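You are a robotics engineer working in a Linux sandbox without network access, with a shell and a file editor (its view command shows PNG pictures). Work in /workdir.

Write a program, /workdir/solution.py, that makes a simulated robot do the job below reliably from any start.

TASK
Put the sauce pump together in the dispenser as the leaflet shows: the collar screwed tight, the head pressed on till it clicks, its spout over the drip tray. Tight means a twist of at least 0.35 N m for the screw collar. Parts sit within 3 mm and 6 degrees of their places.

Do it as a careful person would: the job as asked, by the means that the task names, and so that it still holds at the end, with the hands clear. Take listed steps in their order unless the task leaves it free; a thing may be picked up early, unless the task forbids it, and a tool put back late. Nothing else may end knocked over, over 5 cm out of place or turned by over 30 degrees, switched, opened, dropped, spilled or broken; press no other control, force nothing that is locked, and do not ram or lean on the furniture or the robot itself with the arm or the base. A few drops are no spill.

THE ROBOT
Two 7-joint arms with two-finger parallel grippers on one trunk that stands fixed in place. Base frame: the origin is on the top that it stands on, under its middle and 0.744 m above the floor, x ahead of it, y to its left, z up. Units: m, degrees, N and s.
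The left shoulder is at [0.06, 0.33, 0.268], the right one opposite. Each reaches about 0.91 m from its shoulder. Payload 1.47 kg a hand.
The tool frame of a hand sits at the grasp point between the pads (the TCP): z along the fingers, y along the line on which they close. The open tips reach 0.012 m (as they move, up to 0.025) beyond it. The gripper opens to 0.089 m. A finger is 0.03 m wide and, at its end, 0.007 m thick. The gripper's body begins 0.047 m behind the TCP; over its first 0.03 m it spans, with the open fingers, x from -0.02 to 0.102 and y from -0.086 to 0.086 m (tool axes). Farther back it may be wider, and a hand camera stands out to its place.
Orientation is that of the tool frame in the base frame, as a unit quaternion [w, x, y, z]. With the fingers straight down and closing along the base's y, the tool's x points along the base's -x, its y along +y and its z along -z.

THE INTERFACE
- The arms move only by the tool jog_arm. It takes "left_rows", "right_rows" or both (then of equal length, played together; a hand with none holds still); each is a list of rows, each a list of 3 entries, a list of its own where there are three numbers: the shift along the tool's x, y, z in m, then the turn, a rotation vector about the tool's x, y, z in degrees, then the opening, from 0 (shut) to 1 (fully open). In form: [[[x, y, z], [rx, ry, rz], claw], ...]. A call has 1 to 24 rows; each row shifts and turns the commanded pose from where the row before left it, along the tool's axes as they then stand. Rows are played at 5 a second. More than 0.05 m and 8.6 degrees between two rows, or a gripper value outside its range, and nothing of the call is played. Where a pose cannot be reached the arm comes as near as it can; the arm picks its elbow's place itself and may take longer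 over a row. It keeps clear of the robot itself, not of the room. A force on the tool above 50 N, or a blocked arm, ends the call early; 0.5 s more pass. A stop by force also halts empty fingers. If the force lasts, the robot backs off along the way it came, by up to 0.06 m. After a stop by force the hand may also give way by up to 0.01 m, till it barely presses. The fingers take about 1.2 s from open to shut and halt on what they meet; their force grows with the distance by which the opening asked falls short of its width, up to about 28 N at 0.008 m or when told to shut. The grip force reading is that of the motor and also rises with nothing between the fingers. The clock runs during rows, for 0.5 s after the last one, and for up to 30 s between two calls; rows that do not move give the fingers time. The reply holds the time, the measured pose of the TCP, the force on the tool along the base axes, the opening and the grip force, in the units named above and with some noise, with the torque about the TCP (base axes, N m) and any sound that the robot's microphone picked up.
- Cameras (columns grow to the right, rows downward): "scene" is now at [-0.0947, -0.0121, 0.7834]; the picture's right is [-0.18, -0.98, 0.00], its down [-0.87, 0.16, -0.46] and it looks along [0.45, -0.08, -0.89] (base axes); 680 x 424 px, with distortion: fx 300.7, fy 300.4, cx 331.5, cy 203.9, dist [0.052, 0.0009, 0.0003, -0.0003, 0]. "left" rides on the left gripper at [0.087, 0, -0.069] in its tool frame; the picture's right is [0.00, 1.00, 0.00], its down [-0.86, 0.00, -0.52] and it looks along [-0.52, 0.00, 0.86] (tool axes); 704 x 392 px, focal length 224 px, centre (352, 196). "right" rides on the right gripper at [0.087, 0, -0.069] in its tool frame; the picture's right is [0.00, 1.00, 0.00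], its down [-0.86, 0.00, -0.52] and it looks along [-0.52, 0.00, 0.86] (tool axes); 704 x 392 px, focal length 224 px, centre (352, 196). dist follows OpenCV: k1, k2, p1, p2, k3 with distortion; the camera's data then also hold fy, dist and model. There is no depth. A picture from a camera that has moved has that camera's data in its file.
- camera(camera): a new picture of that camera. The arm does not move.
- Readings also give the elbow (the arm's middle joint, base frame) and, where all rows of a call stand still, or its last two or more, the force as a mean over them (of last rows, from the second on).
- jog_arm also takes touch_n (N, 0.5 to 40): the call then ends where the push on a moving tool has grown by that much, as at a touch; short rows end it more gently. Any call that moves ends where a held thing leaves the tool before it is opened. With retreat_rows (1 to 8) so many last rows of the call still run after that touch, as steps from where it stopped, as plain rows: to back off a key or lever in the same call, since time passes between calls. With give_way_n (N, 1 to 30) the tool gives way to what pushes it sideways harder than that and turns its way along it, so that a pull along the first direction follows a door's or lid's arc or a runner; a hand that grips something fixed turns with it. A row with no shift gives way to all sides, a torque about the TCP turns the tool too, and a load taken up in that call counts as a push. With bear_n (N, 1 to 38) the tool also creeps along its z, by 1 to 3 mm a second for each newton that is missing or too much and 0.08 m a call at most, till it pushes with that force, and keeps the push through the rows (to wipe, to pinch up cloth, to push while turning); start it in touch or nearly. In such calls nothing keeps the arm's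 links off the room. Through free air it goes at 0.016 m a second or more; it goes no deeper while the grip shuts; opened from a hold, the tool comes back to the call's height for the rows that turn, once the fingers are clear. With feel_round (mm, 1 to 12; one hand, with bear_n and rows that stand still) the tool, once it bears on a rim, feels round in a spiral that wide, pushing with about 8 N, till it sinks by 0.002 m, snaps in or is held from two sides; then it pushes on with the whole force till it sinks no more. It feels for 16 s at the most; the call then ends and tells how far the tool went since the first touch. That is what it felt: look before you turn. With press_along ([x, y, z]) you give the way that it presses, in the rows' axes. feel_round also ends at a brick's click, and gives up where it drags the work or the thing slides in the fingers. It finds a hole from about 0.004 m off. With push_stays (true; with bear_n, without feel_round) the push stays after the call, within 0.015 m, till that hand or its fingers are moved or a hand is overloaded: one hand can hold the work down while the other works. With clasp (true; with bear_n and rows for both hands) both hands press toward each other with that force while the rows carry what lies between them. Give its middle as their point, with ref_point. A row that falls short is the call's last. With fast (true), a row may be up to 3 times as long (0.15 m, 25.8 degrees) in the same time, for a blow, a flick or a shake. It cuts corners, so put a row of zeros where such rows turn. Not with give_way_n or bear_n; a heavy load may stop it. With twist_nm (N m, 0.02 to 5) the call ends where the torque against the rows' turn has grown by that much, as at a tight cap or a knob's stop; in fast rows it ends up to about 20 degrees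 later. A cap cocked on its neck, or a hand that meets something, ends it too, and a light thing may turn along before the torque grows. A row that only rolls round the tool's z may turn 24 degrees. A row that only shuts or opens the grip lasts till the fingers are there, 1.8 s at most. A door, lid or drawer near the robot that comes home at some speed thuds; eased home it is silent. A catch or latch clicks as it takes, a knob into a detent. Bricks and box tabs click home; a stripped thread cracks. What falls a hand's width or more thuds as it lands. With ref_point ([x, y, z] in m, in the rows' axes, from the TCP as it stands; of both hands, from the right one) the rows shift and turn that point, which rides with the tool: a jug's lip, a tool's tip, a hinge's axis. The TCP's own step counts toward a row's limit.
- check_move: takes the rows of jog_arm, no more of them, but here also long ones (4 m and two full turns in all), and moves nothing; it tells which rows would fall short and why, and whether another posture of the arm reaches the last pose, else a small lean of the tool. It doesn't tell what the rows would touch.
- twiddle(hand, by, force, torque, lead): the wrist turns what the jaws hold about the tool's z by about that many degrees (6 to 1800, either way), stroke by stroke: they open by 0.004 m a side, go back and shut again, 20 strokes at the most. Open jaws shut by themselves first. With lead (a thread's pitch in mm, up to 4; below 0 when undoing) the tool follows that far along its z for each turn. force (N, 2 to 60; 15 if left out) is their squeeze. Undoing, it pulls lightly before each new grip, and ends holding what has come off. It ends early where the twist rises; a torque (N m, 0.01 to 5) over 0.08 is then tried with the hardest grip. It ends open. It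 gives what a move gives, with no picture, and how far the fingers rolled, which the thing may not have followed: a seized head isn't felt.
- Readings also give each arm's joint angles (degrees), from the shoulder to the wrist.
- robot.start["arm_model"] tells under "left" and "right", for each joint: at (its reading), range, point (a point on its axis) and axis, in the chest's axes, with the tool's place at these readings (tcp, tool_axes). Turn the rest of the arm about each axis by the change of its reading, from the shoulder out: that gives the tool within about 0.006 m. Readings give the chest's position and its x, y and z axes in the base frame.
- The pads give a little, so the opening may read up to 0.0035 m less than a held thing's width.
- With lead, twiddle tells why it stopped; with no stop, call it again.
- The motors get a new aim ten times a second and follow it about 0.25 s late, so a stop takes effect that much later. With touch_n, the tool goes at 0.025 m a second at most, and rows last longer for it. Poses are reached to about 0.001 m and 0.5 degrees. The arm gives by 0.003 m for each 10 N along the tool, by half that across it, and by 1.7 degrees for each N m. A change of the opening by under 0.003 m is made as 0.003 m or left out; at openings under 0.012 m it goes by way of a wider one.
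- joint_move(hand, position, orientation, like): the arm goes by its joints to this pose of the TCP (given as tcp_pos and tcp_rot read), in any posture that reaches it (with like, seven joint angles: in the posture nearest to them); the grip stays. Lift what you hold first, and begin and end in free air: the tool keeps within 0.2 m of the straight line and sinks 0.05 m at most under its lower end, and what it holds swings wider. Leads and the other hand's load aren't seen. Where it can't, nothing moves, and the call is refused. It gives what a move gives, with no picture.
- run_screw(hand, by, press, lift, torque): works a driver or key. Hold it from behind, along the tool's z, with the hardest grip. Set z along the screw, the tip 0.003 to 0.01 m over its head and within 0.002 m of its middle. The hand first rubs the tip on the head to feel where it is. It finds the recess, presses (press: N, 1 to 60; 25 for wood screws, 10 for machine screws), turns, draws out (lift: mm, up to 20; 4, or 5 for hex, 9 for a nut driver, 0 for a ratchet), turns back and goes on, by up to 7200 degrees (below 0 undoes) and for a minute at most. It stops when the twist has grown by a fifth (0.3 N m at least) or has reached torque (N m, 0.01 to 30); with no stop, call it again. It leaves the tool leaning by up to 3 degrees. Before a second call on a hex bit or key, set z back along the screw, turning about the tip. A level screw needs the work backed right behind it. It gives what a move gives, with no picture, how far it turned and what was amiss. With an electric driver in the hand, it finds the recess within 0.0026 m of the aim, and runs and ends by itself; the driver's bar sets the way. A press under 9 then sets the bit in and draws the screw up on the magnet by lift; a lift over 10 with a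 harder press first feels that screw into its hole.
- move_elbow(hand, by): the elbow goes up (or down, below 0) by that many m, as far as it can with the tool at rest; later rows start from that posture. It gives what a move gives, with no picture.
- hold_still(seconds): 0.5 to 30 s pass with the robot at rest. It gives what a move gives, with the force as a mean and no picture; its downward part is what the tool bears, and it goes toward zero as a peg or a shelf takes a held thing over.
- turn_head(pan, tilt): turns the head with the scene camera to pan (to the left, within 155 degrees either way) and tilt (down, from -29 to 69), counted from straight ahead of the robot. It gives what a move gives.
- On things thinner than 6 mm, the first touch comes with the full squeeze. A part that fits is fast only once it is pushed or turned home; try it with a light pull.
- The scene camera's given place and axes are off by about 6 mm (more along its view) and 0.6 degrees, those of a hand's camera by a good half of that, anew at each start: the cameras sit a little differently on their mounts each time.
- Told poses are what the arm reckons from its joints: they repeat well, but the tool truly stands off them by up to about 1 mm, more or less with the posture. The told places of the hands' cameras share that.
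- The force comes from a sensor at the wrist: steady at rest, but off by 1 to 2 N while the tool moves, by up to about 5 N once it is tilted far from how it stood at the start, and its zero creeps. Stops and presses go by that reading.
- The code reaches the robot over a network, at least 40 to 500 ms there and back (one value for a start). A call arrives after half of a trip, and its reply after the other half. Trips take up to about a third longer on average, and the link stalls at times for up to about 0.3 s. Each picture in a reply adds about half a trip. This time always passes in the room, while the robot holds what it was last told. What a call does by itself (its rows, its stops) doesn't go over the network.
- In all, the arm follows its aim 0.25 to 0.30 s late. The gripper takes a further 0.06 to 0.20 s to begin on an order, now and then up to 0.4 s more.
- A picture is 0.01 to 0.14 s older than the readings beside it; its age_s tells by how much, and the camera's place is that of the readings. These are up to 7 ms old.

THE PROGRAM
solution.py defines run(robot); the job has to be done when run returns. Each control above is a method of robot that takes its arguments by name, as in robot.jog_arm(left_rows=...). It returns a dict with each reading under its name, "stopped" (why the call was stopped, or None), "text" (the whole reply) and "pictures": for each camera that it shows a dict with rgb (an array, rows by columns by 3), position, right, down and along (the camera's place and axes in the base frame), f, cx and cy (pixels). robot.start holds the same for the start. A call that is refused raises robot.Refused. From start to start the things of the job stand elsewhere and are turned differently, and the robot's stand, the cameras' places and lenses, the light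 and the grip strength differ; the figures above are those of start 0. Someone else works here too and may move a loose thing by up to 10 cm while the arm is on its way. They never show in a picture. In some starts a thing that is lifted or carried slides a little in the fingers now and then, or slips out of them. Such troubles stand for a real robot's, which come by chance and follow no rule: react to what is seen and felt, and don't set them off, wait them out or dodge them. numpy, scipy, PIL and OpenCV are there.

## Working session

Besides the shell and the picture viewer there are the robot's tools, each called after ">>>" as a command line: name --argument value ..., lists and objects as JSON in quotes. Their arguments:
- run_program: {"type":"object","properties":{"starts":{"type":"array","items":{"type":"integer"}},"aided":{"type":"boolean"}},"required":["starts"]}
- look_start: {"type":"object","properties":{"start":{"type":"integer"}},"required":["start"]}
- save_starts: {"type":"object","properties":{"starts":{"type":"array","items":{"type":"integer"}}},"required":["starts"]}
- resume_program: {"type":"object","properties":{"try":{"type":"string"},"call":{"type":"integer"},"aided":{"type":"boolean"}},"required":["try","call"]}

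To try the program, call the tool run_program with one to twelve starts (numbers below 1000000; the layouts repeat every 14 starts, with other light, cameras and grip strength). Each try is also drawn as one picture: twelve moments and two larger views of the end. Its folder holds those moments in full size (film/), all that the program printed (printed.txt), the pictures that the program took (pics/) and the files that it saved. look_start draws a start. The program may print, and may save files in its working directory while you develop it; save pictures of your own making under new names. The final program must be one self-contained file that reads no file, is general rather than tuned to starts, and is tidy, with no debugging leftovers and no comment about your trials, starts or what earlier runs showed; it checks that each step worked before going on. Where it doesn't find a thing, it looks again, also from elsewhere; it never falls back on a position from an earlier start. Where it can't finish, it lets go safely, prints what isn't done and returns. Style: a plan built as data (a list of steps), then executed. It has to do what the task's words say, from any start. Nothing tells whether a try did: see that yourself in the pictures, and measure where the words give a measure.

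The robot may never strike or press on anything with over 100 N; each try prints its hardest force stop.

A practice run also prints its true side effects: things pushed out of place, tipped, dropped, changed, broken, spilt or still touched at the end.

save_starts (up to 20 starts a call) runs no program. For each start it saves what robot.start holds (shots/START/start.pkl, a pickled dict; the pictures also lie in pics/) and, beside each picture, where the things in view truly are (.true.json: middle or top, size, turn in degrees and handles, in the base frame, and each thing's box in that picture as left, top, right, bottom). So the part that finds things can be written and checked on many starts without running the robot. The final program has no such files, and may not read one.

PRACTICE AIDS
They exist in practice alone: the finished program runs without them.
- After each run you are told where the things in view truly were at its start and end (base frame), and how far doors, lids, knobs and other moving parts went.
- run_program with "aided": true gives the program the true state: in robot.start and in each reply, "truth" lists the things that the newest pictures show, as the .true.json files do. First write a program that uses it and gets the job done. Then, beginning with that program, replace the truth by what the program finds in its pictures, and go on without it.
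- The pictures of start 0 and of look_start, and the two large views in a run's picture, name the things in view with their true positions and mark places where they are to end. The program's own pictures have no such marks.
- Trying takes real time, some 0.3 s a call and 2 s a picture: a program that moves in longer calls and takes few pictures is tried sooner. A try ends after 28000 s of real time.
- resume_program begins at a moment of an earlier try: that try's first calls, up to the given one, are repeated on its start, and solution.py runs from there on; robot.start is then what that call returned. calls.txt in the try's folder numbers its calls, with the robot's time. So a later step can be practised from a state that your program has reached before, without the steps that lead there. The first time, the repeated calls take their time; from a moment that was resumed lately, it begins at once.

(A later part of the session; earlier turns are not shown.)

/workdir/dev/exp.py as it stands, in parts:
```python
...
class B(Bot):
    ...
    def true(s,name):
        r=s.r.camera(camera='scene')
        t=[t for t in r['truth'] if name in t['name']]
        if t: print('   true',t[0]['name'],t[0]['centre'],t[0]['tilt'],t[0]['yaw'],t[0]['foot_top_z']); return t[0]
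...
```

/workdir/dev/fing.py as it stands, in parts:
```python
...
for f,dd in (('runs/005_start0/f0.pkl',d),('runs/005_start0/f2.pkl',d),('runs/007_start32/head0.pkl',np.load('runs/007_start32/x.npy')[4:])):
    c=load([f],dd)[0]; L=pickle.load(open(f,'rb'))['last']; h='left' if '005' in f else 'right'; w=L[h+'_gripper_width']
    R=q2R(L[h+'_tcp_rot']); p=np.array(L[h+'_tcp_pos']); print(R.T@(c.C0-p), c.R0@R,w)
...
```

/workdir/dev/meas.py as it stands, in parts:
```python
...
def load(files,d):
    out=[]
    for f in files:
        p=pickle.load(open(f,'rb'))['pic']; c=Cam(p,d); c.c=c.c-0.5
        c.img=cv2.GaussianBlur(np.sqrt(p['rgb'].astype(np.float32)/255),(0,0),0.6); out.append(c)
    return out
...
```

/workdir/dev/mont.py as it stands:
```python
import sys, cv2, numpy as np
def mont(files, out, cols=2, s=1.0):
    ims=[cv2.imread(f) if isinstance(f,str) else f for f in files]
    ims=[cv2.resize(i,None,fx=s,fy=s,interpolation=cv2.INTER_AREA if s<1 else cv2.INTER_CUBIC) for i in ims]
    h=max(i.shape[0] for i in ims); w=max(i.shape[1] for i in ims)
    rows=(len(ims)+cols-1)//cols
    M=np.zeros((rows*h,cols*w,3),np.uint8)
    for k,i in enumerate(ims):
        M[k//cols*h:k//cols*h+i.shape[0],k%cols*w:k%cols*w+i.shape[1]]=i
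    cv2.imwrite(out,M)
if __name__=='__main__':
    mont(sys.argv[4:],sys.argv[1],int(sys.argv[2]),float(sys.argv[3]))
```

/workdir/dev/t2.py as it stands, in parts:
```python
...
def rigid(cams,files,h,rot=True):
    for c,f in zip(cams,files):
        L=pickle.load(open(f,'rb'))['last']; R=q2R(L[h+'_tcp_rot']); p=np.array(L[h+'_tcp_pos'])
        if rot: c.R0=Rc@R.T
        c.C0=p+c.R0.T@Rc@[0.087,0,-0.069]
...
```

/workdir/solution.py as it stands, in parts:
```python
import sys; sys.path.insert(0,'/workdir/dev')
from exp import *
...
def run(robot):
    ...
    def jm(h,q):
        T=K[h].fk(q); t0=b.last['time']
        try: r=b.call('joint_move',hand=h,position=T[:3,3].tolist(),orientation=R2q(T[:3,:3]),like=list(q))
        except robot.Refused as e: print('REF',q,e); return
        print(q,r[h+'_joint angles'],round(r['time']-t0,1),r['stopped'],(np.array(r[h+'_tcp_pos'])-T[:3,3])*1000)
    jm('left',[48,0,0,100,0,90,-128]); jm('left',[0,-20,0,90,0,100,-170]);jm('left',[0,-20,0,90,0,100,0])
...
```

```bash
cd /workdir; cat > src/00_head.py <<'E'
"""Puts the sauce pump together in its dispenser, in the order of the leaflet.

The scene camera finds the dispenser and the furniture.  The hand cameras, calibrated
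on their own fingers, find the parts and check every step.  Each part is fetched by
the arm and with the grasp that keep clear of everything both where it lies and at
the dispenser.  Lengths are in m, angles in degrees, poses are 4 x 4 matrices.
"""
import itertools
from dataclasses import dataclass, replace
from functools import cached_property, lru_cache

import cv2
import numpy as np
from scipy.sparse.csgraph import dijkstra
from scipy.spatial import ConvexHull
from scipy.spatial.transform import Rotation


class Setback(Exception):
    """Something did not work this time and may be tried again."""


class Impasse(Exception):
    """The job cannot go on."""
E
cat > src/10_geometry.py <<'E'
# ---------------------------------------------------------------- geometry

X, Y, Z = np.eye(3)


def unit(vectors):
    return vectors / (np.linalg.norm(vectors, axis=-1, keepdims=True) + 1e-12)


def shift(offset):
    """The pose, or stack of poses, that shifts by offset."""
    offset = np.asarray(offset, float)
    pose = np.tile(np.eye(4), offset.shape[:-1] + (1, 1))
    pose[..., :3, 3] = offset
    return pose


def turn(axis, degrees):
    """The pose, or stack of poses, that turns about an axis through the origin."""
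    angle = np.radians(degrees)[..., None, None]
    skew = np.zeros((4, 4))
    skew[:3, :3] = np.cross(np.eye(3), axis)
    return np.eye(4) + np.sin(angle) * skew + (1 - np.cos(angle)) * (skew @ skew)


def frame(rotation, origin):
    pose = shift(origin)
    pose[:3, :3] = rotation
    return pose


def twist(step):
    """The pose for a shift and a rotation vector in radians."""
    return frame(Rotation.from_rotvec(step[3:]).as_matrix(), step[:3])


def carry(pose, points):
    return points @ np.swapaxes(pose[..., :3, :3], -1, -2) + pose[..., None, :3, 3]


def wrap(degrees):
    return (degrees + 180) % 360 - 180


def heading(vector):
    return np.degrees(np.arctan2(vector[..., 1], vector[..., 0]))


def lean(pose):
    """How far the z axis of a pose is from upright."""
    return np.degrees(np.arccos(np.clip(pose[2, 2], -1, 1)))


def span(low, high, step):
    return np.linspace(low, high, int(round((high - low) / step)) + 1)


def grid(*axes):
    return np.stack(np.meshgrid(*axes, indexing="ij"), -1).reshape(-1, len(axes)).astype(float)


def patch(reach, step):
    """Level offsets that fill a square."""
    side = span(-reach, reach, step)
    return grid(side, side, [0])


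inverse = np.linalg.inv
DOWN = turn(Y, 180)


class Solid:
    """A convex body of one colour."""

    def __init__(self, corners, colour, spacing):
        hull = ConvexHull(corners)
        self.corners, self.colour = corners, colour
        self.planes = np.unique(hull.equations.round(6), axis=0)
        self.middle = (corners.min(0) + corners.max(0)) / 2
        self.radius = np.linalg.norm(corners - self.middle, axis=1).max()
        samples = []
        for face, neighbours in enumerate(hull.neighbors):
            for opposite, other in enumerate(neighbours):
                normals = hull.equations[[face, other], :3]
                if other > face and normals[0] @ normals[1] < 0.9999:
                    a, b = corners[np.delete(hull.simplices[face], opposite)]
                    count = int(np.ceil(np.linalg.norm(b - a) / spacing))
                    samples += [(a + (b - a) * (k + 0.5) / count, unit(b - a), *normals)
                                for k in range(count)]
        self.edges = np.array(samples).transpose(1, 0, 2)

    def distance(self, points):
        return (points @ self.planes[:, :3].T + self.planes[:, 3]).max(-1)

    def outline(self, eye):
        """Points and tangents of the creases and of the silhouette."""
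        points, along, one, other = self.edges
        sight = eye - points
        facing = ((one * sight).sum(1) > 0).astype(int) + ((other * sight).sum(1) > 0)
        crease = (one * other).sum(1) < 0.6
        keep = (facing == 1) | (crease & (facing == 2))
        tangents = np.where(crease[:, None], along, unit(np.cross(one + other, sight)))
        return points[keep], tangents[keep]

    def hides(self, points, eye):
        outside = points @ self.planes[:, :3].T + self.planes[:, 3] + 3e-4
        rate = (eye - points) @ self.planes[:, :3].T
        crossing = -outside / np.where(abs(rate) < 1e-12, 1e-12, rate)
        enter = np.where(rate < 0, crossing, 0).max(1)
        leave = np.where(rate >= 0, crossing, 1).min(1)
        return np.maximum(enter, 0) < np.minimum(leave, 1)


def box(xs, ys, zs, colour=None, spacing=0.008):
    return Solid(grid(xs, ys, zs), colour, spacing)


def circle(z, radius, count=32):
    angle = np.arange(count) * 2 * np.pi / count
    return np.c_[radius * np.cos(angle), radius * np.sin(angle), np.full(count, z)]


def drum(profile, colour=None, pose=np.eye(4), count=24):
    """A solid of revolution from (height, radius) pairs."""
    rings = [circle(z, radius / np.cos(np.pi / count), count) for z, radius in profile]
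    size = max(radius for _, radius in profile)
    return Solid(carry(pose, np.vstack(rings)), colour, max(0.002, size * 7 / count))


@dataclass(frozen=True, eq=False)
class Shape:
    """Solids, and wires as (points, radius); a wire of no radius is a line on a surface."""
    name: str
    solids: tuple
    wires: tuple = ()
    hollow: bool = False

    @cached_property
    def corners(self):
        return np.vstack([solid.corners for solid in self.solids])

    @cached_property
    def height(self):
        return self.corners[:, 2].max()

    def hides(self, points, eye):
        return np.any([solid.hides(points, eye) for solid in self.solids], axis=0)

    def outline(self, eye):
        pieces = [] if self.hollow else [solid.outline(eye) for solid in self.solids]
        for points, radius in self.wires:
            along = unit(np.gradient(points, axis=0))
            aside = radius * unit(np.cross(along, eye - points))
            pieces += [(points + side * aside, along) for side in ((1, -1) if radius else (0,))]
        points, tangents = (np.vstack(column) for column in zip(*pieces))
        seen = slice(None) if self.hollow else ~self.hides(points, eye)
        return points[seen], tangents[seen]


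@dataclass(eq=False)
class Thing:
    shape: Shape
    pose: np.ndarray

    @property
    def middle(self):
        return self.pose[:3, 3] + self.pose[:3, 2] * self.shape.height / 2

    @property
    def corners(self):
        return carry(self.pose, self.shape.corners)

    def moved(self, motion):
        return Thing(self.shape, motion @ self.pose)

    def local(self, points):
        return (points - self.pose[:3, 3]) @ self.pose[:3, :3]

    def outline(self, eye):
        points, tangents = self.shape.outline(self.local(eye))
        return carry(self.pose, points), tangents @ self.pose[:3, :3].T

    def hides(self, points, eye):
        return self.shape.hides(self.local(points), self.local(eye))

    def distance(self, points, horizon=0.12):
        """Distance of points from the thing, told no farther than the horizon."""
        local = self.local(points)
        distance = np.full(points.shape[:-1], horizon)
        for solid in self.shape.solids:
            near = ((local - solid.middle) ** 2).sum(-1) < (solid.radius + horizon) ** 2
            distance[near] = np.minimum(distance[near], solid.distance(local[near]))
        return distance
E
cat > src/20_shapes.py <<'E'
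# ---------------------------------------------------------------- what the things look like

WHITE, STEEL, BLACK, GREEN, FLOOR = range(1, 6)


def rim(z, radius):
    return circle(z, radius), 0.0


def coil(radius, wire, height, turns):
    angle = np.linspace(0, 2 * np.pi * turns, int(14 * turns))
    rise = np.linspace(wire, height - wire, len(angle))
    return np.c_[radius * np.cos(angle), radius * np.sin(angle), rise], wire


def rod(start, end, radius, colour):
    run = np.subtract(end, start)
    pose = shift(start) @ turn(Y, 90 - np.degrees(np.arctan2(run[2], run[0])))
    return drum([(0, radius), (np.linalg.norm(run), radius)], colour, pose, 12)


BARREL = Shape("barrel", (
    drum([(0, .0068), (.022, .0068)], WHITE),
    drum([(.022, .0068), (.033, .0154), (.094, .0154)], WHITE),
    drum([(.094, .0194), (.107, .0194)], WHITE)), (rim(.107, .0125),))
BALL = Shape("ball", (
    drum([(.007 * (1 - np.cos(a)), .007 * np.sin(a)) for a in np.radians(span(4, 176, 21.5))],
         STEEL, count=16),))
SPRING = Shape("spring", (drum([(0, .011), (.042, .011)], STEEL),),
               (coil(.0102, .0008, .042, 7),), hollow=True)
PLUNGER = Shape("plunger", (
    drum([(0, .0115), (.015, .0115)], WHITE),
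    drum([(.015, .006), (.055, .006)], STEEL),
    drum([(.055, .0048), (.0645, .0048), (.0655, .004)], STEEL, count=16)))
COLLAR = Shape("collar", (drum([(0, .0253), (.028, .0253)], BLACK, count=32),), (rim(.028, .007),))
RING = Shape("portion ring", (drum([(0, .0123), (.014, .0123)], GREEN),), (rim(.014, .007),))
HEAD = Shape("head", (
    drum([(0, .0152), (.0197, .0152)], WHITE),
    drum([(.0197, .0179), (.0265, .0179), (.029, .016)], GREEN),
    rod((.014, 0, .014), (.076, 0, .017), .004, WHITE),
    rod((.076, 0, .017), (.083, 0, .004), .004, WHITE)))

DISPENSER = Shape("dispenser", (
    box((-.07, .125), (-.075, .075), (-.003, 0), FLOOR),
    box((.062, .118), (-.048, .048), (0, .0064), FLOOR),
    drum([(0, .055), (.09, .055)], count=48),
    drum([(.09, .0565), (.0945, .0565)], count=48),
    drum([(.0945, .02), (.11, .02)])), (rim(.11, .0162),))
SCREWS = grid((-.06, .1155), (-.0655, .0655), [0])
STAND = Shape("drying stand", (
    box((-.105, .105), (-.032, .032), (0, .008), FLOOR),
    drum([(.008, .021), (.062, .021)], pose=shift((-.075, 0, 0))),
    drum([(.008, .006), (.025, .006)], pose=shift((0, 0, 0)), count=12),
    drum([(.008, .006), (.018, .006)], pose=shift((.07, 0, 0)), count=12)))
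CARD = np.array([(x, y, z) for x in (-.21, .21) for y, z in ((-.0965, 0), (.038, .265))])
LEAFLET = Shape("leaflet", (Solid(np.vstack([CARD, CARD + .001 * Y]), None, .015),))
TENT = Shape("leaflet with its prop", (
    Solid(np.vstack([CARD, grid((-.21, .21), [.0965], [0])]), None, .1),))
FOOTPLATE = Shape("footplate", (box((-.075, .075), (-.075, .075), (-.012, .004)),
                                drum([(0, .065), (.016, .065)])))

FULL_OPENING = 0.0887


def fingertip(width):
    """How far the fingertips reach beyond the TCP at an opening."""
    return np.sqrt(0.055 ** 2 - (width / 2 - 0.0087) ** 2) - 0.030


@lru_cache(maxsize=None)
def fingers(width):
    """The two finger plates with their pads, in the tool frame."""
    tip, solids = fingertip(width), []
    for side in (1, -1):
        face, seam, back = side * (width / 2 + np.array([0.0003, 0.002, 0.007]))
        solids += [box((-.015, .015), (seam, back), (tip - .04, tip), spacing=0.002),
                   box((-.014, .014), (face, seam), (tip - .039, tip - .001), spacing=0.002)]
    return Shape("fingers", tuple(solids))
E
cat > src/30_vision.py <<'E'
# ---------------------------------------------------------------- pictures and edges

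BINS = 12
MOUNT_SLACK = np.r_[[0.005] * 3, np.radians([0.4] * 3)]


def slack(x=0.0, y=0.0, z=0.0, rx=0.0, ry=0.0, rz=0.0):
    """How far a pose may be off, along and about three axes."""
    return np.r_[x, y, z, np.radians([rx, ry, rz])] + 1e-6


@dataclass(eq=False)
class Mount:
    """Where a camera sits on what carries it."""
    pose: np.ndarray


def told_pose(picture):
    axes = np.transpose([picture[key] for key in ("right", "down", "along")])
    return frame(Rotation.from_matrix(axes).as_matrix(), picture["position"])


class View:
    """A picture without distortion, its camera, and the balls of the robot that block it."""

    def __init__(self, picture, carrier, mount, balls, width=None):
        self.carrier, self.mount, self.balls, self.width = carrier, mount, balls, width
        self.focal = np.array([picture["f"], picture.get("fy", picture["f"])])
        self.centre = np.array([picture["cx"], picture["cy"]]) - 0.5
        self.rgb = np.asarray(picture["rgb"], np.uint8)
        if "dist" in picture:
            lens = np.vstack([np.c_[np.diag(self.focal), self.centre], Z])
            self.rgb = cv2.undistort(self.rgb, lens, np.asarray(picture["dist"], float))
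        self.size = np.array(self.rgb.shape[1::-1])

    @property
    def pose(self):
        return self.carrier @ self.mount.pose

    @property
    def eye(self):
        return self.pose[:3, 3]

    def project(self, points):
        local = (points - self.eye) @ self.pose[:3, :3]
        return local[..., :2] / np.maximum(local[..., 2:], 1e-4) * self.focal + self.centre

    def on_level(self, pixels, z):
        """Where the rays through pixels meet a level plane."""
        rays = np.c_[(pixels - self.centre) / self.focal, np.ones(len(pixels))] @ self.pose[:3, :3].T
        return self.eye + rays * (z - self.eye[2]) / np.minimum(rays[:, 2:], -1e-3)

    def index(self, points):
        """Row and column of the pixels that show points."""
        pixels = np.clip(np.rint(self.project(points)), 0, self.size - 1).astype(int)
        return pixels[..., 1], pixels[..., 0]

    def paint(self, canvas, points, value):
        """Fills the convex outline of points."""
        if ((points - self.eye) @ self.pose[:3, 2]).max() > 0:
            pixels = np.clip(self.project(points), -2e4, 2e4)
            hull = cv2.convexHull(np.rint(pixels * 8).astype(np.int32))
            cv2.fillConvexPoly(canvas, hull, value, shift=3)

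    @cached_property
    def range(self):
        """For each pixel, how far the view is free of the robot."""
        free = np.full(self.rgb.shape[:2], 9.0, np.float32)
        sight, radii = self.balls[:, :3] - self.eye, self.balls[:, 3]
        distance = np.linalg.norm(sight, axis=1)
        for k in np.argsort(-distance):
            if sight[k] @ self.pose[:3, 2] > 1.1 * radii[k]:
                across = unit(np.cross(sight[k], self.pose[:3, 1]))
                axes = np.array([across, np.cross(unit(sight[k]), across), Z])
                radius = radii[k] / np.sqrt(1 - (radii[k] / distance[k]) ** 2)
                self.paint(free, self.balls[k, :3] + circle(0, radius, 12) @ axes, distance[k])
        free[:3] = free[-3:] = free[:, :3] = free[:, -3:] = 0
        if self.width is not None:
            free[int(0.87 * len(free)):] = 0
        return free

    def shows(self, points):
        return np.linalg.norm(points - self.eye, axis=-1) < self.range[self.index(points)]

    @cached_property
    def tone(self):
        return cv2.GaussianBlur(np.sqrt(self.rgb.astype(np.float32) / 255), (0, 0), 0.6)

    @cached_property
    def edginess(self):
        """For each direction and pixel, how clear an edge runs there (0 to 255)."""
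        du = cv2.Scharr(self.tone, -1, 1, 0, scale=1 / 32)
        dv = cv2.Scharr(self.tone, -1, 0, 1, scale=1 / 32)
        uu, uv, vv = ((a * b).sum(2) for a, b in ((du, du), (du, dv), (dv, dv)))
        total = uu + vv
        floor = 0.02 ** 2 + 0.15 * cv2.dilate(total, np.ones((3, 3)))
        layers = []
        for angle in np.arange(BINS) * np.pi / BINS:
            cos, sin = float(np.cos(angle)), float(np.sin(angle))
            across = cos * cos * uu + 2 * cos * sin * uv + sin * sin * vv
            layers.append((255 * across / (across + 5 * (total - across) + floor)).clip(0, 255))
        return np.array(layers).astype(np.uint8)

    def outline(self, thing, screens=()):
        """The thing's edge points that no screen hides, and their normals in the picture."""
        points, tangents = thing.outline(self.eye)
        for screen in screens:
            seen = ~screen.hides(points, self.eye)
            points, tangents = points[seen], tangents[seen]
        along = unit(self.project(points + 1e-4 * tangents) - self.project(points))
        return points, np.c_[-along[:, 1], along[:, 0]]

    def nearest_edges(self, points, normals, reach):
        """Distance in pixels along the normals to the best edge nearby, and its weight."""
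        steps = span(-reach - 1, reach + 1, 0.25)
        line = (self.project(points)[:, None] + steps[:, None] * normals[:, None]).astype(np.float32)
        tones = cv2.remap(self.tone, line[..., 0], line[..., 1], cv2.INTER_CUBIC,
                          borderMode=cv2.BORDER_REPLICATE)
        slope = np.linalg.norm(tones[:, 4:] - tones[:, :-4], axis=2)
        before, here, after, steps = slope[:, :-2], slope[:, 1:-1], slope[:, 2:], steps[3:-3]
        peaks = np.where((here >= before) & (here > after), here, 0)
        best = np.arange(len(points)), np.argmax(peaks * np.exp(-0.5 * (steps / reach) ** 2), 1)
        bend = np.minimum(before[best] - 2 * here[best] + after[best], -1e-9)
        offset = steps[best[1]] + np.clip(0.125 * (before[best] - after[best]) / bend, -0.2, 0.2)
        return offset, np.clip(peaks[best] / 0.08, 0, 1)


def support(thing, views, offsets=np.zeros((1, 3)), screens=()):
    """How well the pictures' edges bear out the thing, shifted by each offset (0 to 1)."""
    found, asked = np.zeros(len(offsets)), np.full(len(offsets), 1e-6)
    for view in views:
        points, normals = view.outline(thing, screens)
        bins = np.rint(heading(normals) * BINS / 180).astype(int) % BINS
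        points = points + offsets[:, None]
        rows, columns = view.index(points)
        shown = np.linalg.norm(points - view.eye, axis=-1) < view.range[rows, columns]
        found += (view.edginess[bins, rows, columns] * shown).sum(1) / 255
        asked += shown.sum(1) + 0.25 * (~shown).sum(1)
    return found / asked


def search(candidates, views, offsets, screens=()):
    """The best supported of the candidates under the offsets, and its support."""
    scores = np.array([support(thing, views, offsets, screens) for thing in candidates])
    which, where = np.unravel_index(scores.argmax(), scores.shape)
    return candidates[which].moved(shift(offsets[where])), scores.max()


def align(thing, views, leeway, axes=np.eye(3), screens=(), calibrate=False,
          reaches=(3, 2, 2, 1.5, 1.5)):
    """Fits the thing's pose to the edges in the views, within a leeway along the given axes.

    With calibrate, the views' common mount is fitted too, also to the fingers that they show.
    """
    thing = replace(thing)
    stiffness = np.r_[leeway, MOUNT_SLACK if calibrate else slack()] ** -2.0
    gone = np.zeros(12)
    for reach in reaches:
        slopes, offsets, weights = [np.zeros((0, 12))], [[]], [[]]
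        for view in views:
            points, normals = view.outline(thing, screens)
            shown = view.shows(points)
            sights = [(points[shown], normals[shown], 1)]
            if calibrate:
                sights.append((*finger_edges(view), 0))
            for points, normals, free in sights:
                if len(points):
                    offset, weight = view.nearest_edges(points, normals, reach)
                    local = (points - view.eye) @ view.pose[:3, :3]
                    pull = normals * view.focal / local[:, 2:]
                    pull = np.c_[pull, -(pull * local[:, :2]).sum(1) / local[:, 2]]
                    push = free * pull @ view.pose[:3, :3].T
                    slopes.append(np.c_[push @ axes, np.cross(points - thing.middle, push) @ axes,
                                        -pull, -np.cross(local, pull)])
                    offsets.append(offset)
                    weights.append(weight ** 2)
        slopes, offsets, weights = (np.concatenate(rows) for rows in (slopes, offsets, weights))
        step = np.zeros(12)
        for scale in (reach, reach / 2, reach / 3, reach / 4):
            trust = weights / (1 + ((offsets - slopes @ step) / scale) ** 2)
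            step = np.linalg.solve(slopes.T * trust @ slopes + np.diag(stiffness),
                                   slopes.T * trust @ offsets - stiffness * gone)
        gone += step
        pivot = frame(axes, thing.middle)
        thing.pose = pivot @ twist(step[:6]) @ inverse(pivot) @ thing.pose
        if calibrate:
            views[0].mount.pose = views[0].mount.pose @ twist(step[6:])
    return thing


def finger_edges(view):
    """The points and normals where a hand camera sees its own fingertips against the scene."""
    own = Thing(fingers(view.width), view.carrier)
    points, normals = view.outline(own)
    aside = 0.0006 * normals @ view.pose[:3, :2].T
    beyond = view.eye + 2 * (points - view.eye)
    free = [~own.hides(beyond + 2 * side * aside, view.eye) for side in (1, -1)]
    local = own.local(points)
    depth = np.where(abs(local[:, 1]) > view.width / 2 + 0.004, 0.015, 0.03)
    keep = (free[0] != free[1]) & (local[:, 2] > fingertip(view.width) - depth)
    return points[keep], (normals * np.where(free[0], 1, -1)[:, None])[keep]


def centre_on_fingers(view):
    """Shifts a hand camera's mount roughly into place: where its dark fingers show best."""
    points, outward = finger_edges(view)
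    offsets = grid(*[span(-0.012, 0.012, 0.0008)] * 3)
    pixels = view.project(points[::2] - (offsets @ view.pose[:3, :3].T)[:, None])
    grey = view.tone.max(2)
    outer, inner = (cv2.remap(grey, (pixels + side * outward[::2]).astype(np.float32), None,
                              cv2.INTER_LINEAR) for side in (1.5, -1.5))
    contrast = np.clip((outer - inner) / (outer + inner + 0.05), -0.2, 0.2).mean(1)
    view.mount.pose = view.mount.pose @ shift(offsets[contrast.argmax()])
    vars(view).pop("range", None)
E
cat > dev/build.py <<'E'
import glob,sys,re
def text(debug=True):
    parts=[]
    for f in sorted(glob.glob('/workdir/src/*.py')):
        L=open(f).read().rstrip('\n').split('\n')
        if not debug: L=[l for l in L if not l.rstrip().endswith('#dbg')]
        parts.append('\n'.join(L))
    return '\n\n\n'.join(parts)+'\n'
if __name__=='__main__':
    mode=sys.argv[1] if len(sys.argv)>1 else 'dev'
    if mode=='final': open('/workdir/solution.py','w').write(text(False))
    else:
        t=text(True); open('/workdir/dev/sol.py','w').write(t)
        if mode!='lib': open('/workdir/solution.py','w').write(t+'\n\n'+open('/workdir/dev/tail_%s.py'%mode).read())
E
cat > dev/tools.py <<'E'
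import sys,pickle,glob,json,time,os
sys.path.insert(0,'/workdir/dev')
import build; open('/workdir/dev/sol.py','w').write(build.text(True))
from sol import *
from mont import mont
np.set_printoptions(precision=4,suppress=True,linewidth=170)
def toolpose(L,h):
    w,x,y,z=L[h+'_tcp_rot']; return frame(Rotation.from_quat([x,y,z,w]).as_matrix(),L[h+'_tcp_pos'])
NOMINAL=frame(Rotation.from_matrix(np.array([[0,1,0],[-0.8563,0,-0.5165],[-0.5165,0,0.8563]]).T).as_matrix(),[0.087,0,-0.069])
def oldview(f,h,mount):
    D=pickle.load(open(f,'rb')); L=D['last']
    return View(D['pic'],toolpose(L,h),mount,np.zeros((0,4)),L[h+'_gripper_width'])
def crop(view,things,centre=None,half=50,s=5,gamma=0.75,pts=None,dots=True):
    if centre is None: centre=view.project(things[0].middle)
    if np.isscalar(half): half=(half,half)
    o=np.array(centre)-half; M=np.array([[s,0,-o[0]*s],[0,s,-o[1]*s]],float)
    im=cv2.warpAffine(view.rgb[:,:,::-1].copy(),M,(int(2*half[0]*s),int(2*half[1]*s)),flags=cv2.INTER_CUBIC); im=(255*(im/255.)**gamma).astype(np.uint8)
    P=[] if pts is None else [pts]
    for t in things:
        p,n=view.outline(t); P.append(p[view.shows(p)])
    if dots and P:
        for u in (view.project(np.vstack(P))-o)*s:
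            if abs(u).max()<1e4: cv2.circle(im,(int(u[0]*8),int(u[1]*8)),8 if s>1.5 else 5,(255,0,255),-1,cv2.LINE_AA,3)
    return im
def label(im,t):
    cv2.putText(im,str(t),(3,14),0,0.45,(0,0,0),3); cv2.putText(im,str(t),(3,14),0,0.45,(0,255,255),1); return im
def fmt(T): return (T[:3,3]*1000).round(1).tolist(),Rotation.from_matrix(T[:3,:3]).as_rotvec(degrees=True).round(2).tolist()
E
cat > dev/t3.py <<'E'
from tools import *
ims=[]
for pat,h,x in (('runs/005_start0/[d]*.pkl','left',[0.3082,-0.0791,-0.002,-165.3]),('runs/007_start32/d??.pkl','right',[0.4959,-0.0733,-0.0053,-100.4])):
    m=Mount(NOMINAL.copy()); V=[oldview(f,h,m) for f in sorted(glob.glob(pat))]
    t=time.time(); centre_on_fingers(V[0]); print('coarse',fmt(inverse(NOMINAL)@m.pose),time.time()-t)
    D=Thing(DISPENSER,shift(x[:3])@turn(Z,x[3]))
    t=time.time(); D=align(D,V,slack(.01,.01,.01,rz=3),calibrate=True,reaches=(4,3,2,2,1.5,1.5)); print(fmt(D.pose),fmt(inverse(NOMINAL)@m.pose),support(D,V),time.time()-t)
    for v in V[:1]:
        p,n=finger_edges(v); o,w=v.nearest_edges(p,n,2); l=Thing(DISPENSER,v.carrier).local(p)
        print(np.c_[l*1000,o,w][::4].round(2))
        ims.append(crop(v,[D],(352,220),(150,110),3,pts=p))
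mont(ims,'v/a.png',2,1)
E
python3 dev/t3.py
```

```text
coarse ([-5.6, -0.8, -0.8], [0.0, 0.0, 0.0]) 0.15218019485473633
([308.3, -78.9, -2.4], [-0.0, 0.0, -165.41]) ([-6.1, -0.8, -1.8], [0.02, 0.24, 0.13]) [0.6547] 0.47269773483276367
[[ 14.    46.35  11.88  -0.3    1.  ]
 [ 15.    51.35   2.88   2.36   1.  ]
 [ 15.    51.35  10.88   1.29   1.  ]
 [-14.    44.65   9.88  -0.93   1.  ]
 [-14.    44.65   1.88  -0.35   1.  ]
 [-14.    44.65  -6.12  -0.27   1.  ]
 [-14.    44.65 -14.12   0.22   1.  ]
 [  9.    44.65  10.88   0.15   1.  ]
 [  1.    44.65  10.88  -0.14   1.  ]
 [ -7.    44.65  10.88   0.2    1.  ]
 [ 14.    45.5   10.88  -0.15   1.  ]
 [ 15.   -51.35   0.88   2.1    1.  ]
 [ 15.   -51.35   8.88   1.91   1.  ]
 [ 15.   -50.52  11.88  -0.46   1.  ]
 [-14.   -44.65   5.88  -0.22   0.12]
 [-14.   -44.65  -2.12  -0.35   1.  ]
 [-14.   -44.65 -10.12   0.13   1.  ]
 [ 13.   -44.65  10.88   0.28   1.  ]
 [  5.   -44.65  10.88   0.21   1.  ]
 [ -3.   -44.65  10.88   0.05   1.  ]
 [-11.   -44.65  10.88   0.24   1.  ]]
coarse ([1.6, 4.0, -1.6], [0.0, 0.0, 0.0]) 0.09177875518798828
([496.2, -73.5, -5.6], [-0.0, -0.0, -100.6]) ([0.8, 3.9, -2.6], [0.14, 0.21, 0.08]) [0.6705] 0.35883545875549316
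[[ 14.    46.35  11.88  -0.29   1.  ]
 [ 15.    51.35   4.88   1.85   1.  ]
 [ 15.    47.18  11.88  -0.5    1.  ]
 [-14.    44.65   7.88  -0.17   1.  ]
 [-14.    44.65  -0.12  -0.17   1.  ]
 [-14.    44.65  -8.12  -0.08   1.  ]
 [-14.    44.65 -16.12  -0.09   1.  ]
 [  7.    44.65  10.88  -0.15   1.  ]
 [ -1.    44.65  10.88   0.11   1.  ]
 [ -9.    44.65  10.88   0.03   1.  ]
 [ 14.   -46.35  11.88  -0.33   1.  ]
 [ 15.   -51.35   4.88   2.06   1.  ]
 [ 15.   -47.18  11.88  -0.6    1.  ]
 [-14.   -44.65   7.88   0.07   1.  ]
 [-14.   -44.65  -0.12  -0.05   1.  ]
 [-14.   -44.65  -8.12   0.08   1.  ]
 [-14.   -44.65 -16.12  -0.04   1.  ]
 [  7.   -44.65  10.88   0.16   1.  ]
 [ -1.   -44.65  10.88   0.17   1.  ]
 [ -9.   -44.65  10.88   0.07   1.  ]]
```

View /workdir/v/a.png

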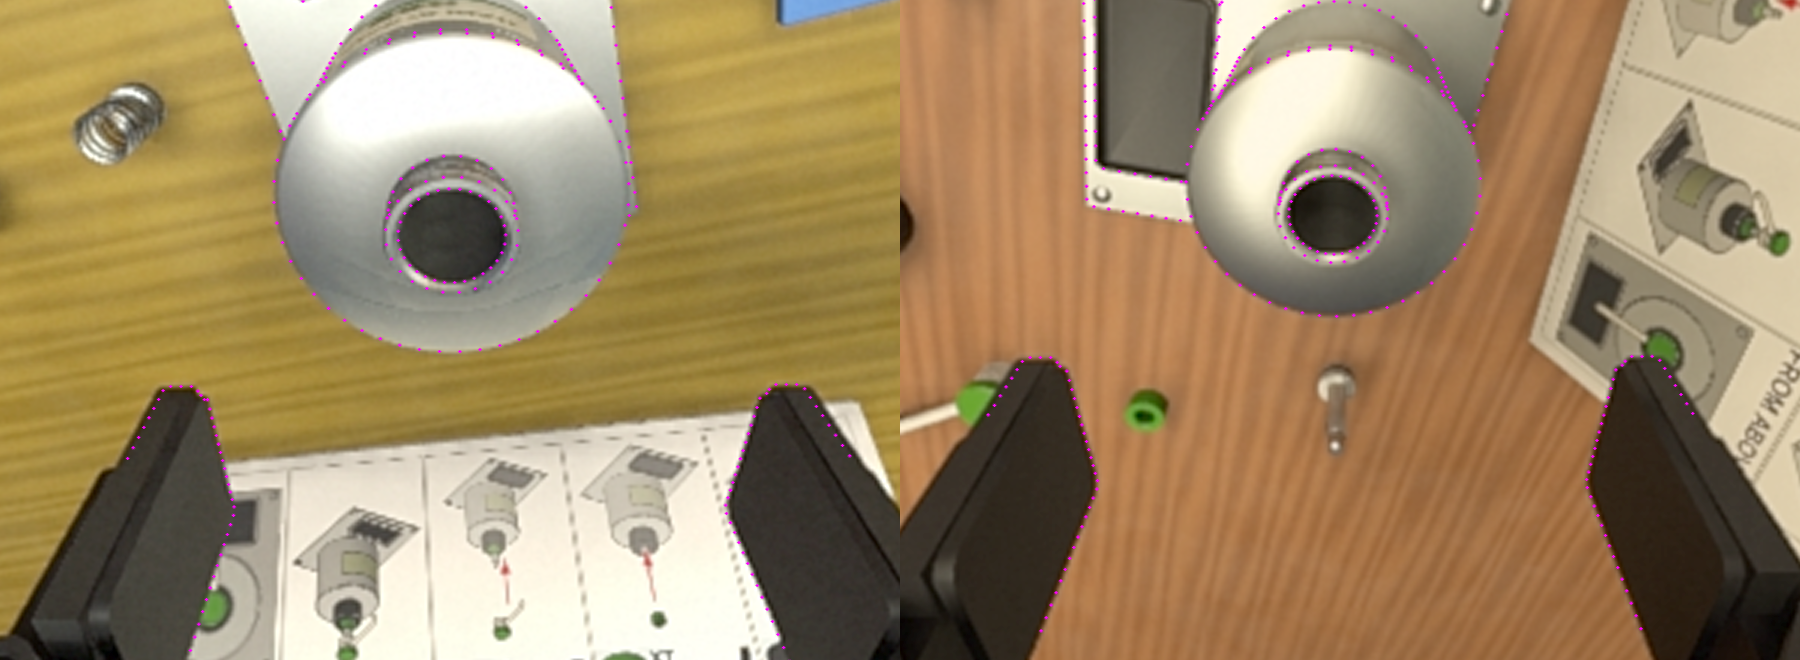

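```bash
cd /workdir; sed -i 's/np.array(\[0.0003, 0.002, 0.007\])/np.array([0.0003, 0.002, 0.008])/' src/20_shapes.py; cat >> dev/tools.py <<'E'
NAMES={'pump barrel':BARREL,'valve ball':BALL,'pump spring':SPRING,'pump plunger':PLUNGER,'portion ring':RING,'screw collar':COLLAR,'pump head':HEAD,'drying stand':STAND,'sauce pump leaflet':LEAFLET}
def true_thing(t):
    sh=NAMES[t['name']]; c=np.array(t['centre'],float); yaw=t['yaw']
    if sh is HEAD: yaw-=90; c-=0.0345*turn(Z,yaw)[:3,0]
    if sh is BALL or t['tilt']<20: return Thing(sh,shift(c-Z*sh.height/2)@turn(Z,yaw))
    return Thing(sh,shift(c)@turn(Z,yaw)@turn(Y,90)@shift(-Z*sh.height/2))
def truths(s):
    T={}
    for c in ('scene','left','right'):
        for t in json.load(open(f'/workdir/shots/{s}/pics/000_{c}.true.json'))['things']:
            if t['name'] in NAMES: T[NAMES[t['name']].name]=true_thing(t)
    return T
M0=Mount(NOMINAL@twist(np.r_[-.0061,-.0008,-.0018,np.radians([.02,.24,.13])]))
M32=Mount(NOMINAL@twist(np.r_[.0008,.0039,-.0026,np.radians([.14,.21,.08])]))
E
cat > dev/t4.py <<'E'
from tools import *
T=truths(0); V=[oldview(f,'left',M0) for f in sorted(glob.glob('runs/005_start0/d*.pkl'))]
ims=[]
for n in ('drying stand','leaflet'):
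    t=T[n]; 
    sc=[v.shows(v.outline(t)[0]).mean() for v in V]; print(np.round(sc,2))
    for k in np.argsort(sc)[::-1][:2]:
        ims.append(crop(V[k],[t],None,(100,60),4.5) if n!='leaflet' else crop(V[k],[t],(352,196),(352,196),1.28))
mont(ims,'v/a.png',2,1)
ims=[]
for f,n in (('runs/008_start32/o_spring.pkl',(352,215)),('runs/008_start32/h_spring.pkl',(352,215)),('runs/008_start32/h_ball.pkl',(352,235)),('runs/008_start32/o_ball.pkl',(352,235)),('runs/008_start32/h_plunger.pkl',(352,205)),('runs/008_start32/i_spring.pkl',(352,180))):
    ims.append(crop(oldview(f,'right',M32),[],n,(45,55),6))
mont(ims,'v/b.png',3,1)
E
python3 dev/t4.py
```

```text
[0.88 1.   1.   0.11 0.12 0.34 0.76 0.   0.   0.08 1.  ]
[0.37 0.38 0.25 0.33 0.28 0.34 0.38 0.38 0.56 0.65 0.43]
```

View /workdir/v/a.png

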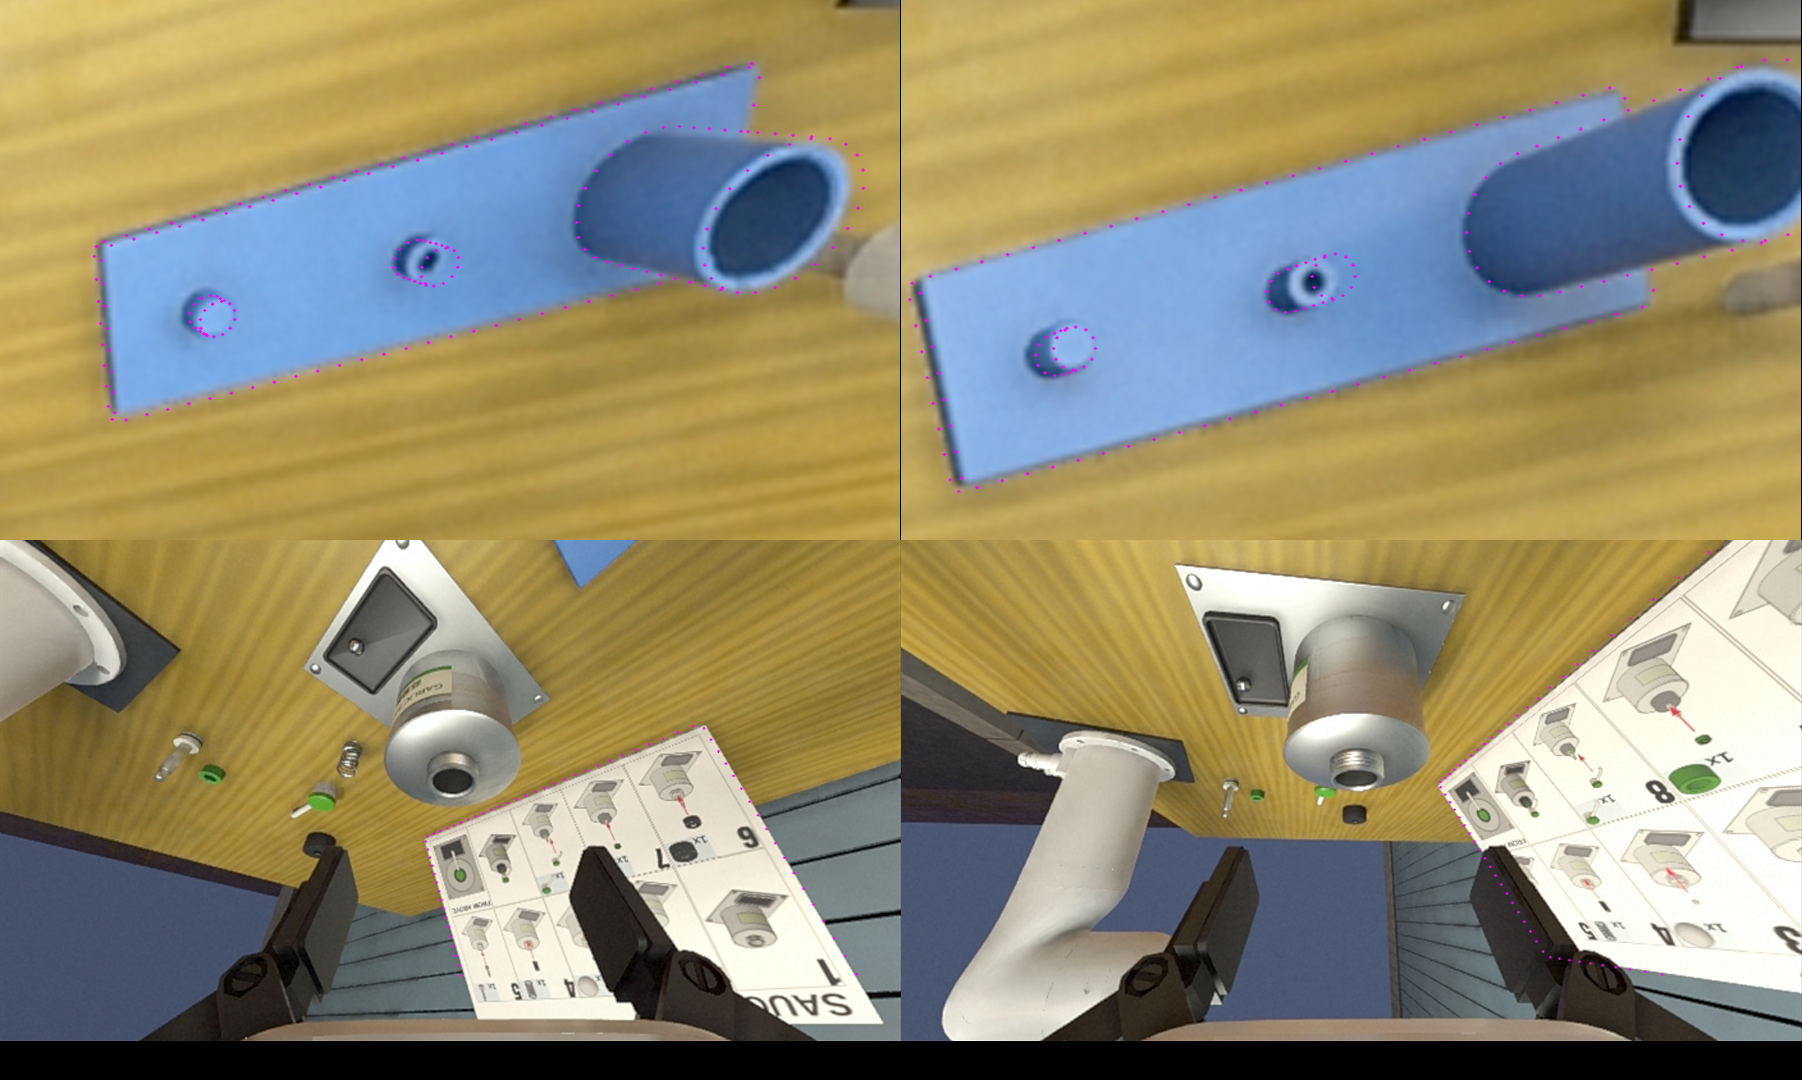

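View /workdir/v/b.png

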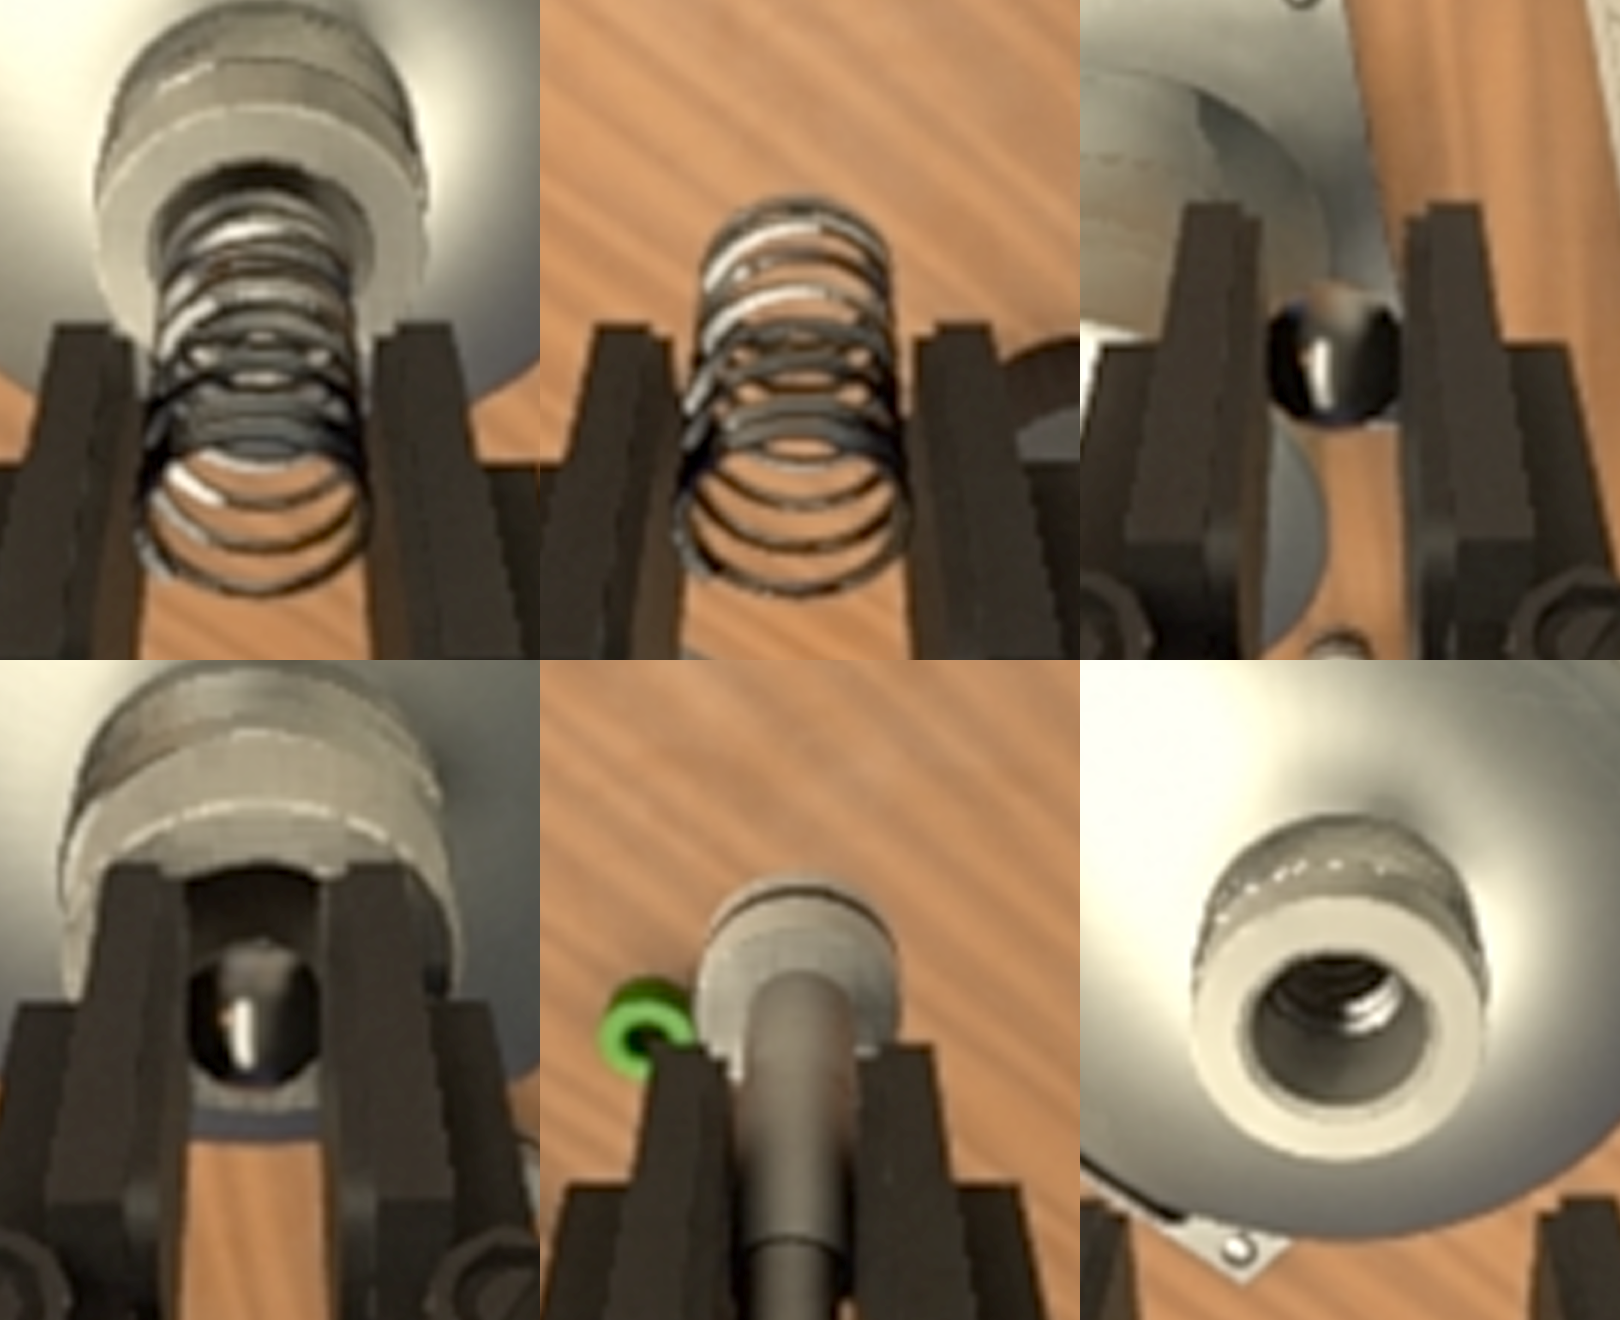

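```bash
cd /workdir; cat > dev/t5.py <<'E'
from tools import *
from scipy.optimize import minimize
v=oldview('runs/008_start32/h_spring.pkl','right',M32)
def mk(turns,hand,r=.0102,w=.0008,h=.042,flat=0):
    a=np.linspace(0,2*np.pi*turns,int(20*turns)); t=a/2/np.pi
    rise=np.interp(t,[0,flat,turns-flat,turns],[w,w+flat*2*w,h-w-flat*2*w,h-w])
    return Shape('s',SPRING.solids,((np.c_[r*np.cos(a),hand*r*np.sin(a),rise],w),),hollow=True)
base=v.carrier@shift((0,0,fingertip(.022)-.012+.042))@DOWN
off=grid(span(-.002,.002,.0005),[0],span(-.003,.003,.0005))@v.carrier[:3,:3].T
R=[]
for turns in (5,5.5,6,6.5,7,7.5,8):
  for flat in (0,.5,1):
    for hand in (1,-1):
        sh=mk(turns,hand,flat=flat); t,s=search([Thing(sh,base@turn(Z,a)) for a in range(0,360,20)],[v],off)
        t=align(t,[v],slack(.001,.0003,.001,0,2,10),v.carrier[:3,:3],reaches=(1,1,1))
        R.append((support(t,[v])[0],s,turns,hand,flat,t))
R.sort(key=lambda r:-r[0])
for r in R[:8]: print(np.round(r[:5],3),fmt(inverse(v.carrier)@r[-1].pose))
mont([crop(v,[r[-1]],(352,225),(30,45),9) for r in R[:3]],'v/a.png',3,1)
T=truths(0); V=[oldview(f,'left',M0) for f in sorted(glob.glob('runs/005_start0/d*.pkl'))]
def stand(p):
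    w,l,t,x,r,h,h1,h2=p
    return Shape('s',(box((-l,l),(-w,w),(0,t)),drum([(t,r),(h,r)],pose=shift((x,0,0))),drum([(t,.006),(h1,.006)],count=12),drum([(t,.006),(h2,.006)],pose=shift((.07,0,0)),count=12)))
P=T['drying stand'].pose.copy(); P[2,3]=-0.005
def f(p):
    t=align(Thing(stand(p/1000),P),V,slack(.003,.003,0,rz=2),reaches=(2,1.5)); return -support(t,V)[0]
p=np.array([31,105,6,-75,19.5,62,16,16.]); best=f(p)
for it in range(3):
    for k in range(8):
        for d in (1,-1,.5,-.5):
            q=p.copy(); q[k]+=d; s=f(q)
            if s<best: best,p=s,q
    print(p,best)
E
python3 dev/t5.py
```

```text
[0.428 0.434 5.5   1.    1.   ] ([-1.0, 0.0, 57.7], [30.97, 176.93, 0.1])
[0.427 0.433 7.5   1.    0.5  ] ([-1.1, 0.0, 57.6], [-30.42, -177.38, 0.01])
[0.421 0.419 6.    1.    1.   ] ([-0.5, -0.2, 54.7], [87.27, 156.5, 0.76])
[0.42  0.419 7.    1.    0.   ] ([-1.0, 0.0, 57.0], [136.94, 116.43, 0.48])
[0.419 0.425 7.5   1.    1.   ] ([0.4, -0.1, 56.2], [-113.68, -139.53, 0.03])
[0.416 0.416 7.5   1.    0.   ] ([0.6, -0.0, 55.6], [61.55, -168.75, -0.22])
[ 0.415  0.402  6.    -1.     1.   ] ([-1.0, -0.0, 57.0], [90.44, 154.74, 0.7])
[0.415 0.415 5.    1.    0.   ] ([0.2, -0.1, 57.9], [-169.67, -60.02, 0.13])
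[ 31.5 103.5   6.  -75.   19.5  62.5  16.5  16. ] -0.5326881159714891
[ 31.5 103.5   6.  -75.   19.5  62.5  16.5  16. ] -0.5326881159714891
[ 31.5 103.5   6.  -75.   19.5  62.5  16.5  16. ] -0.5326881159714891
```

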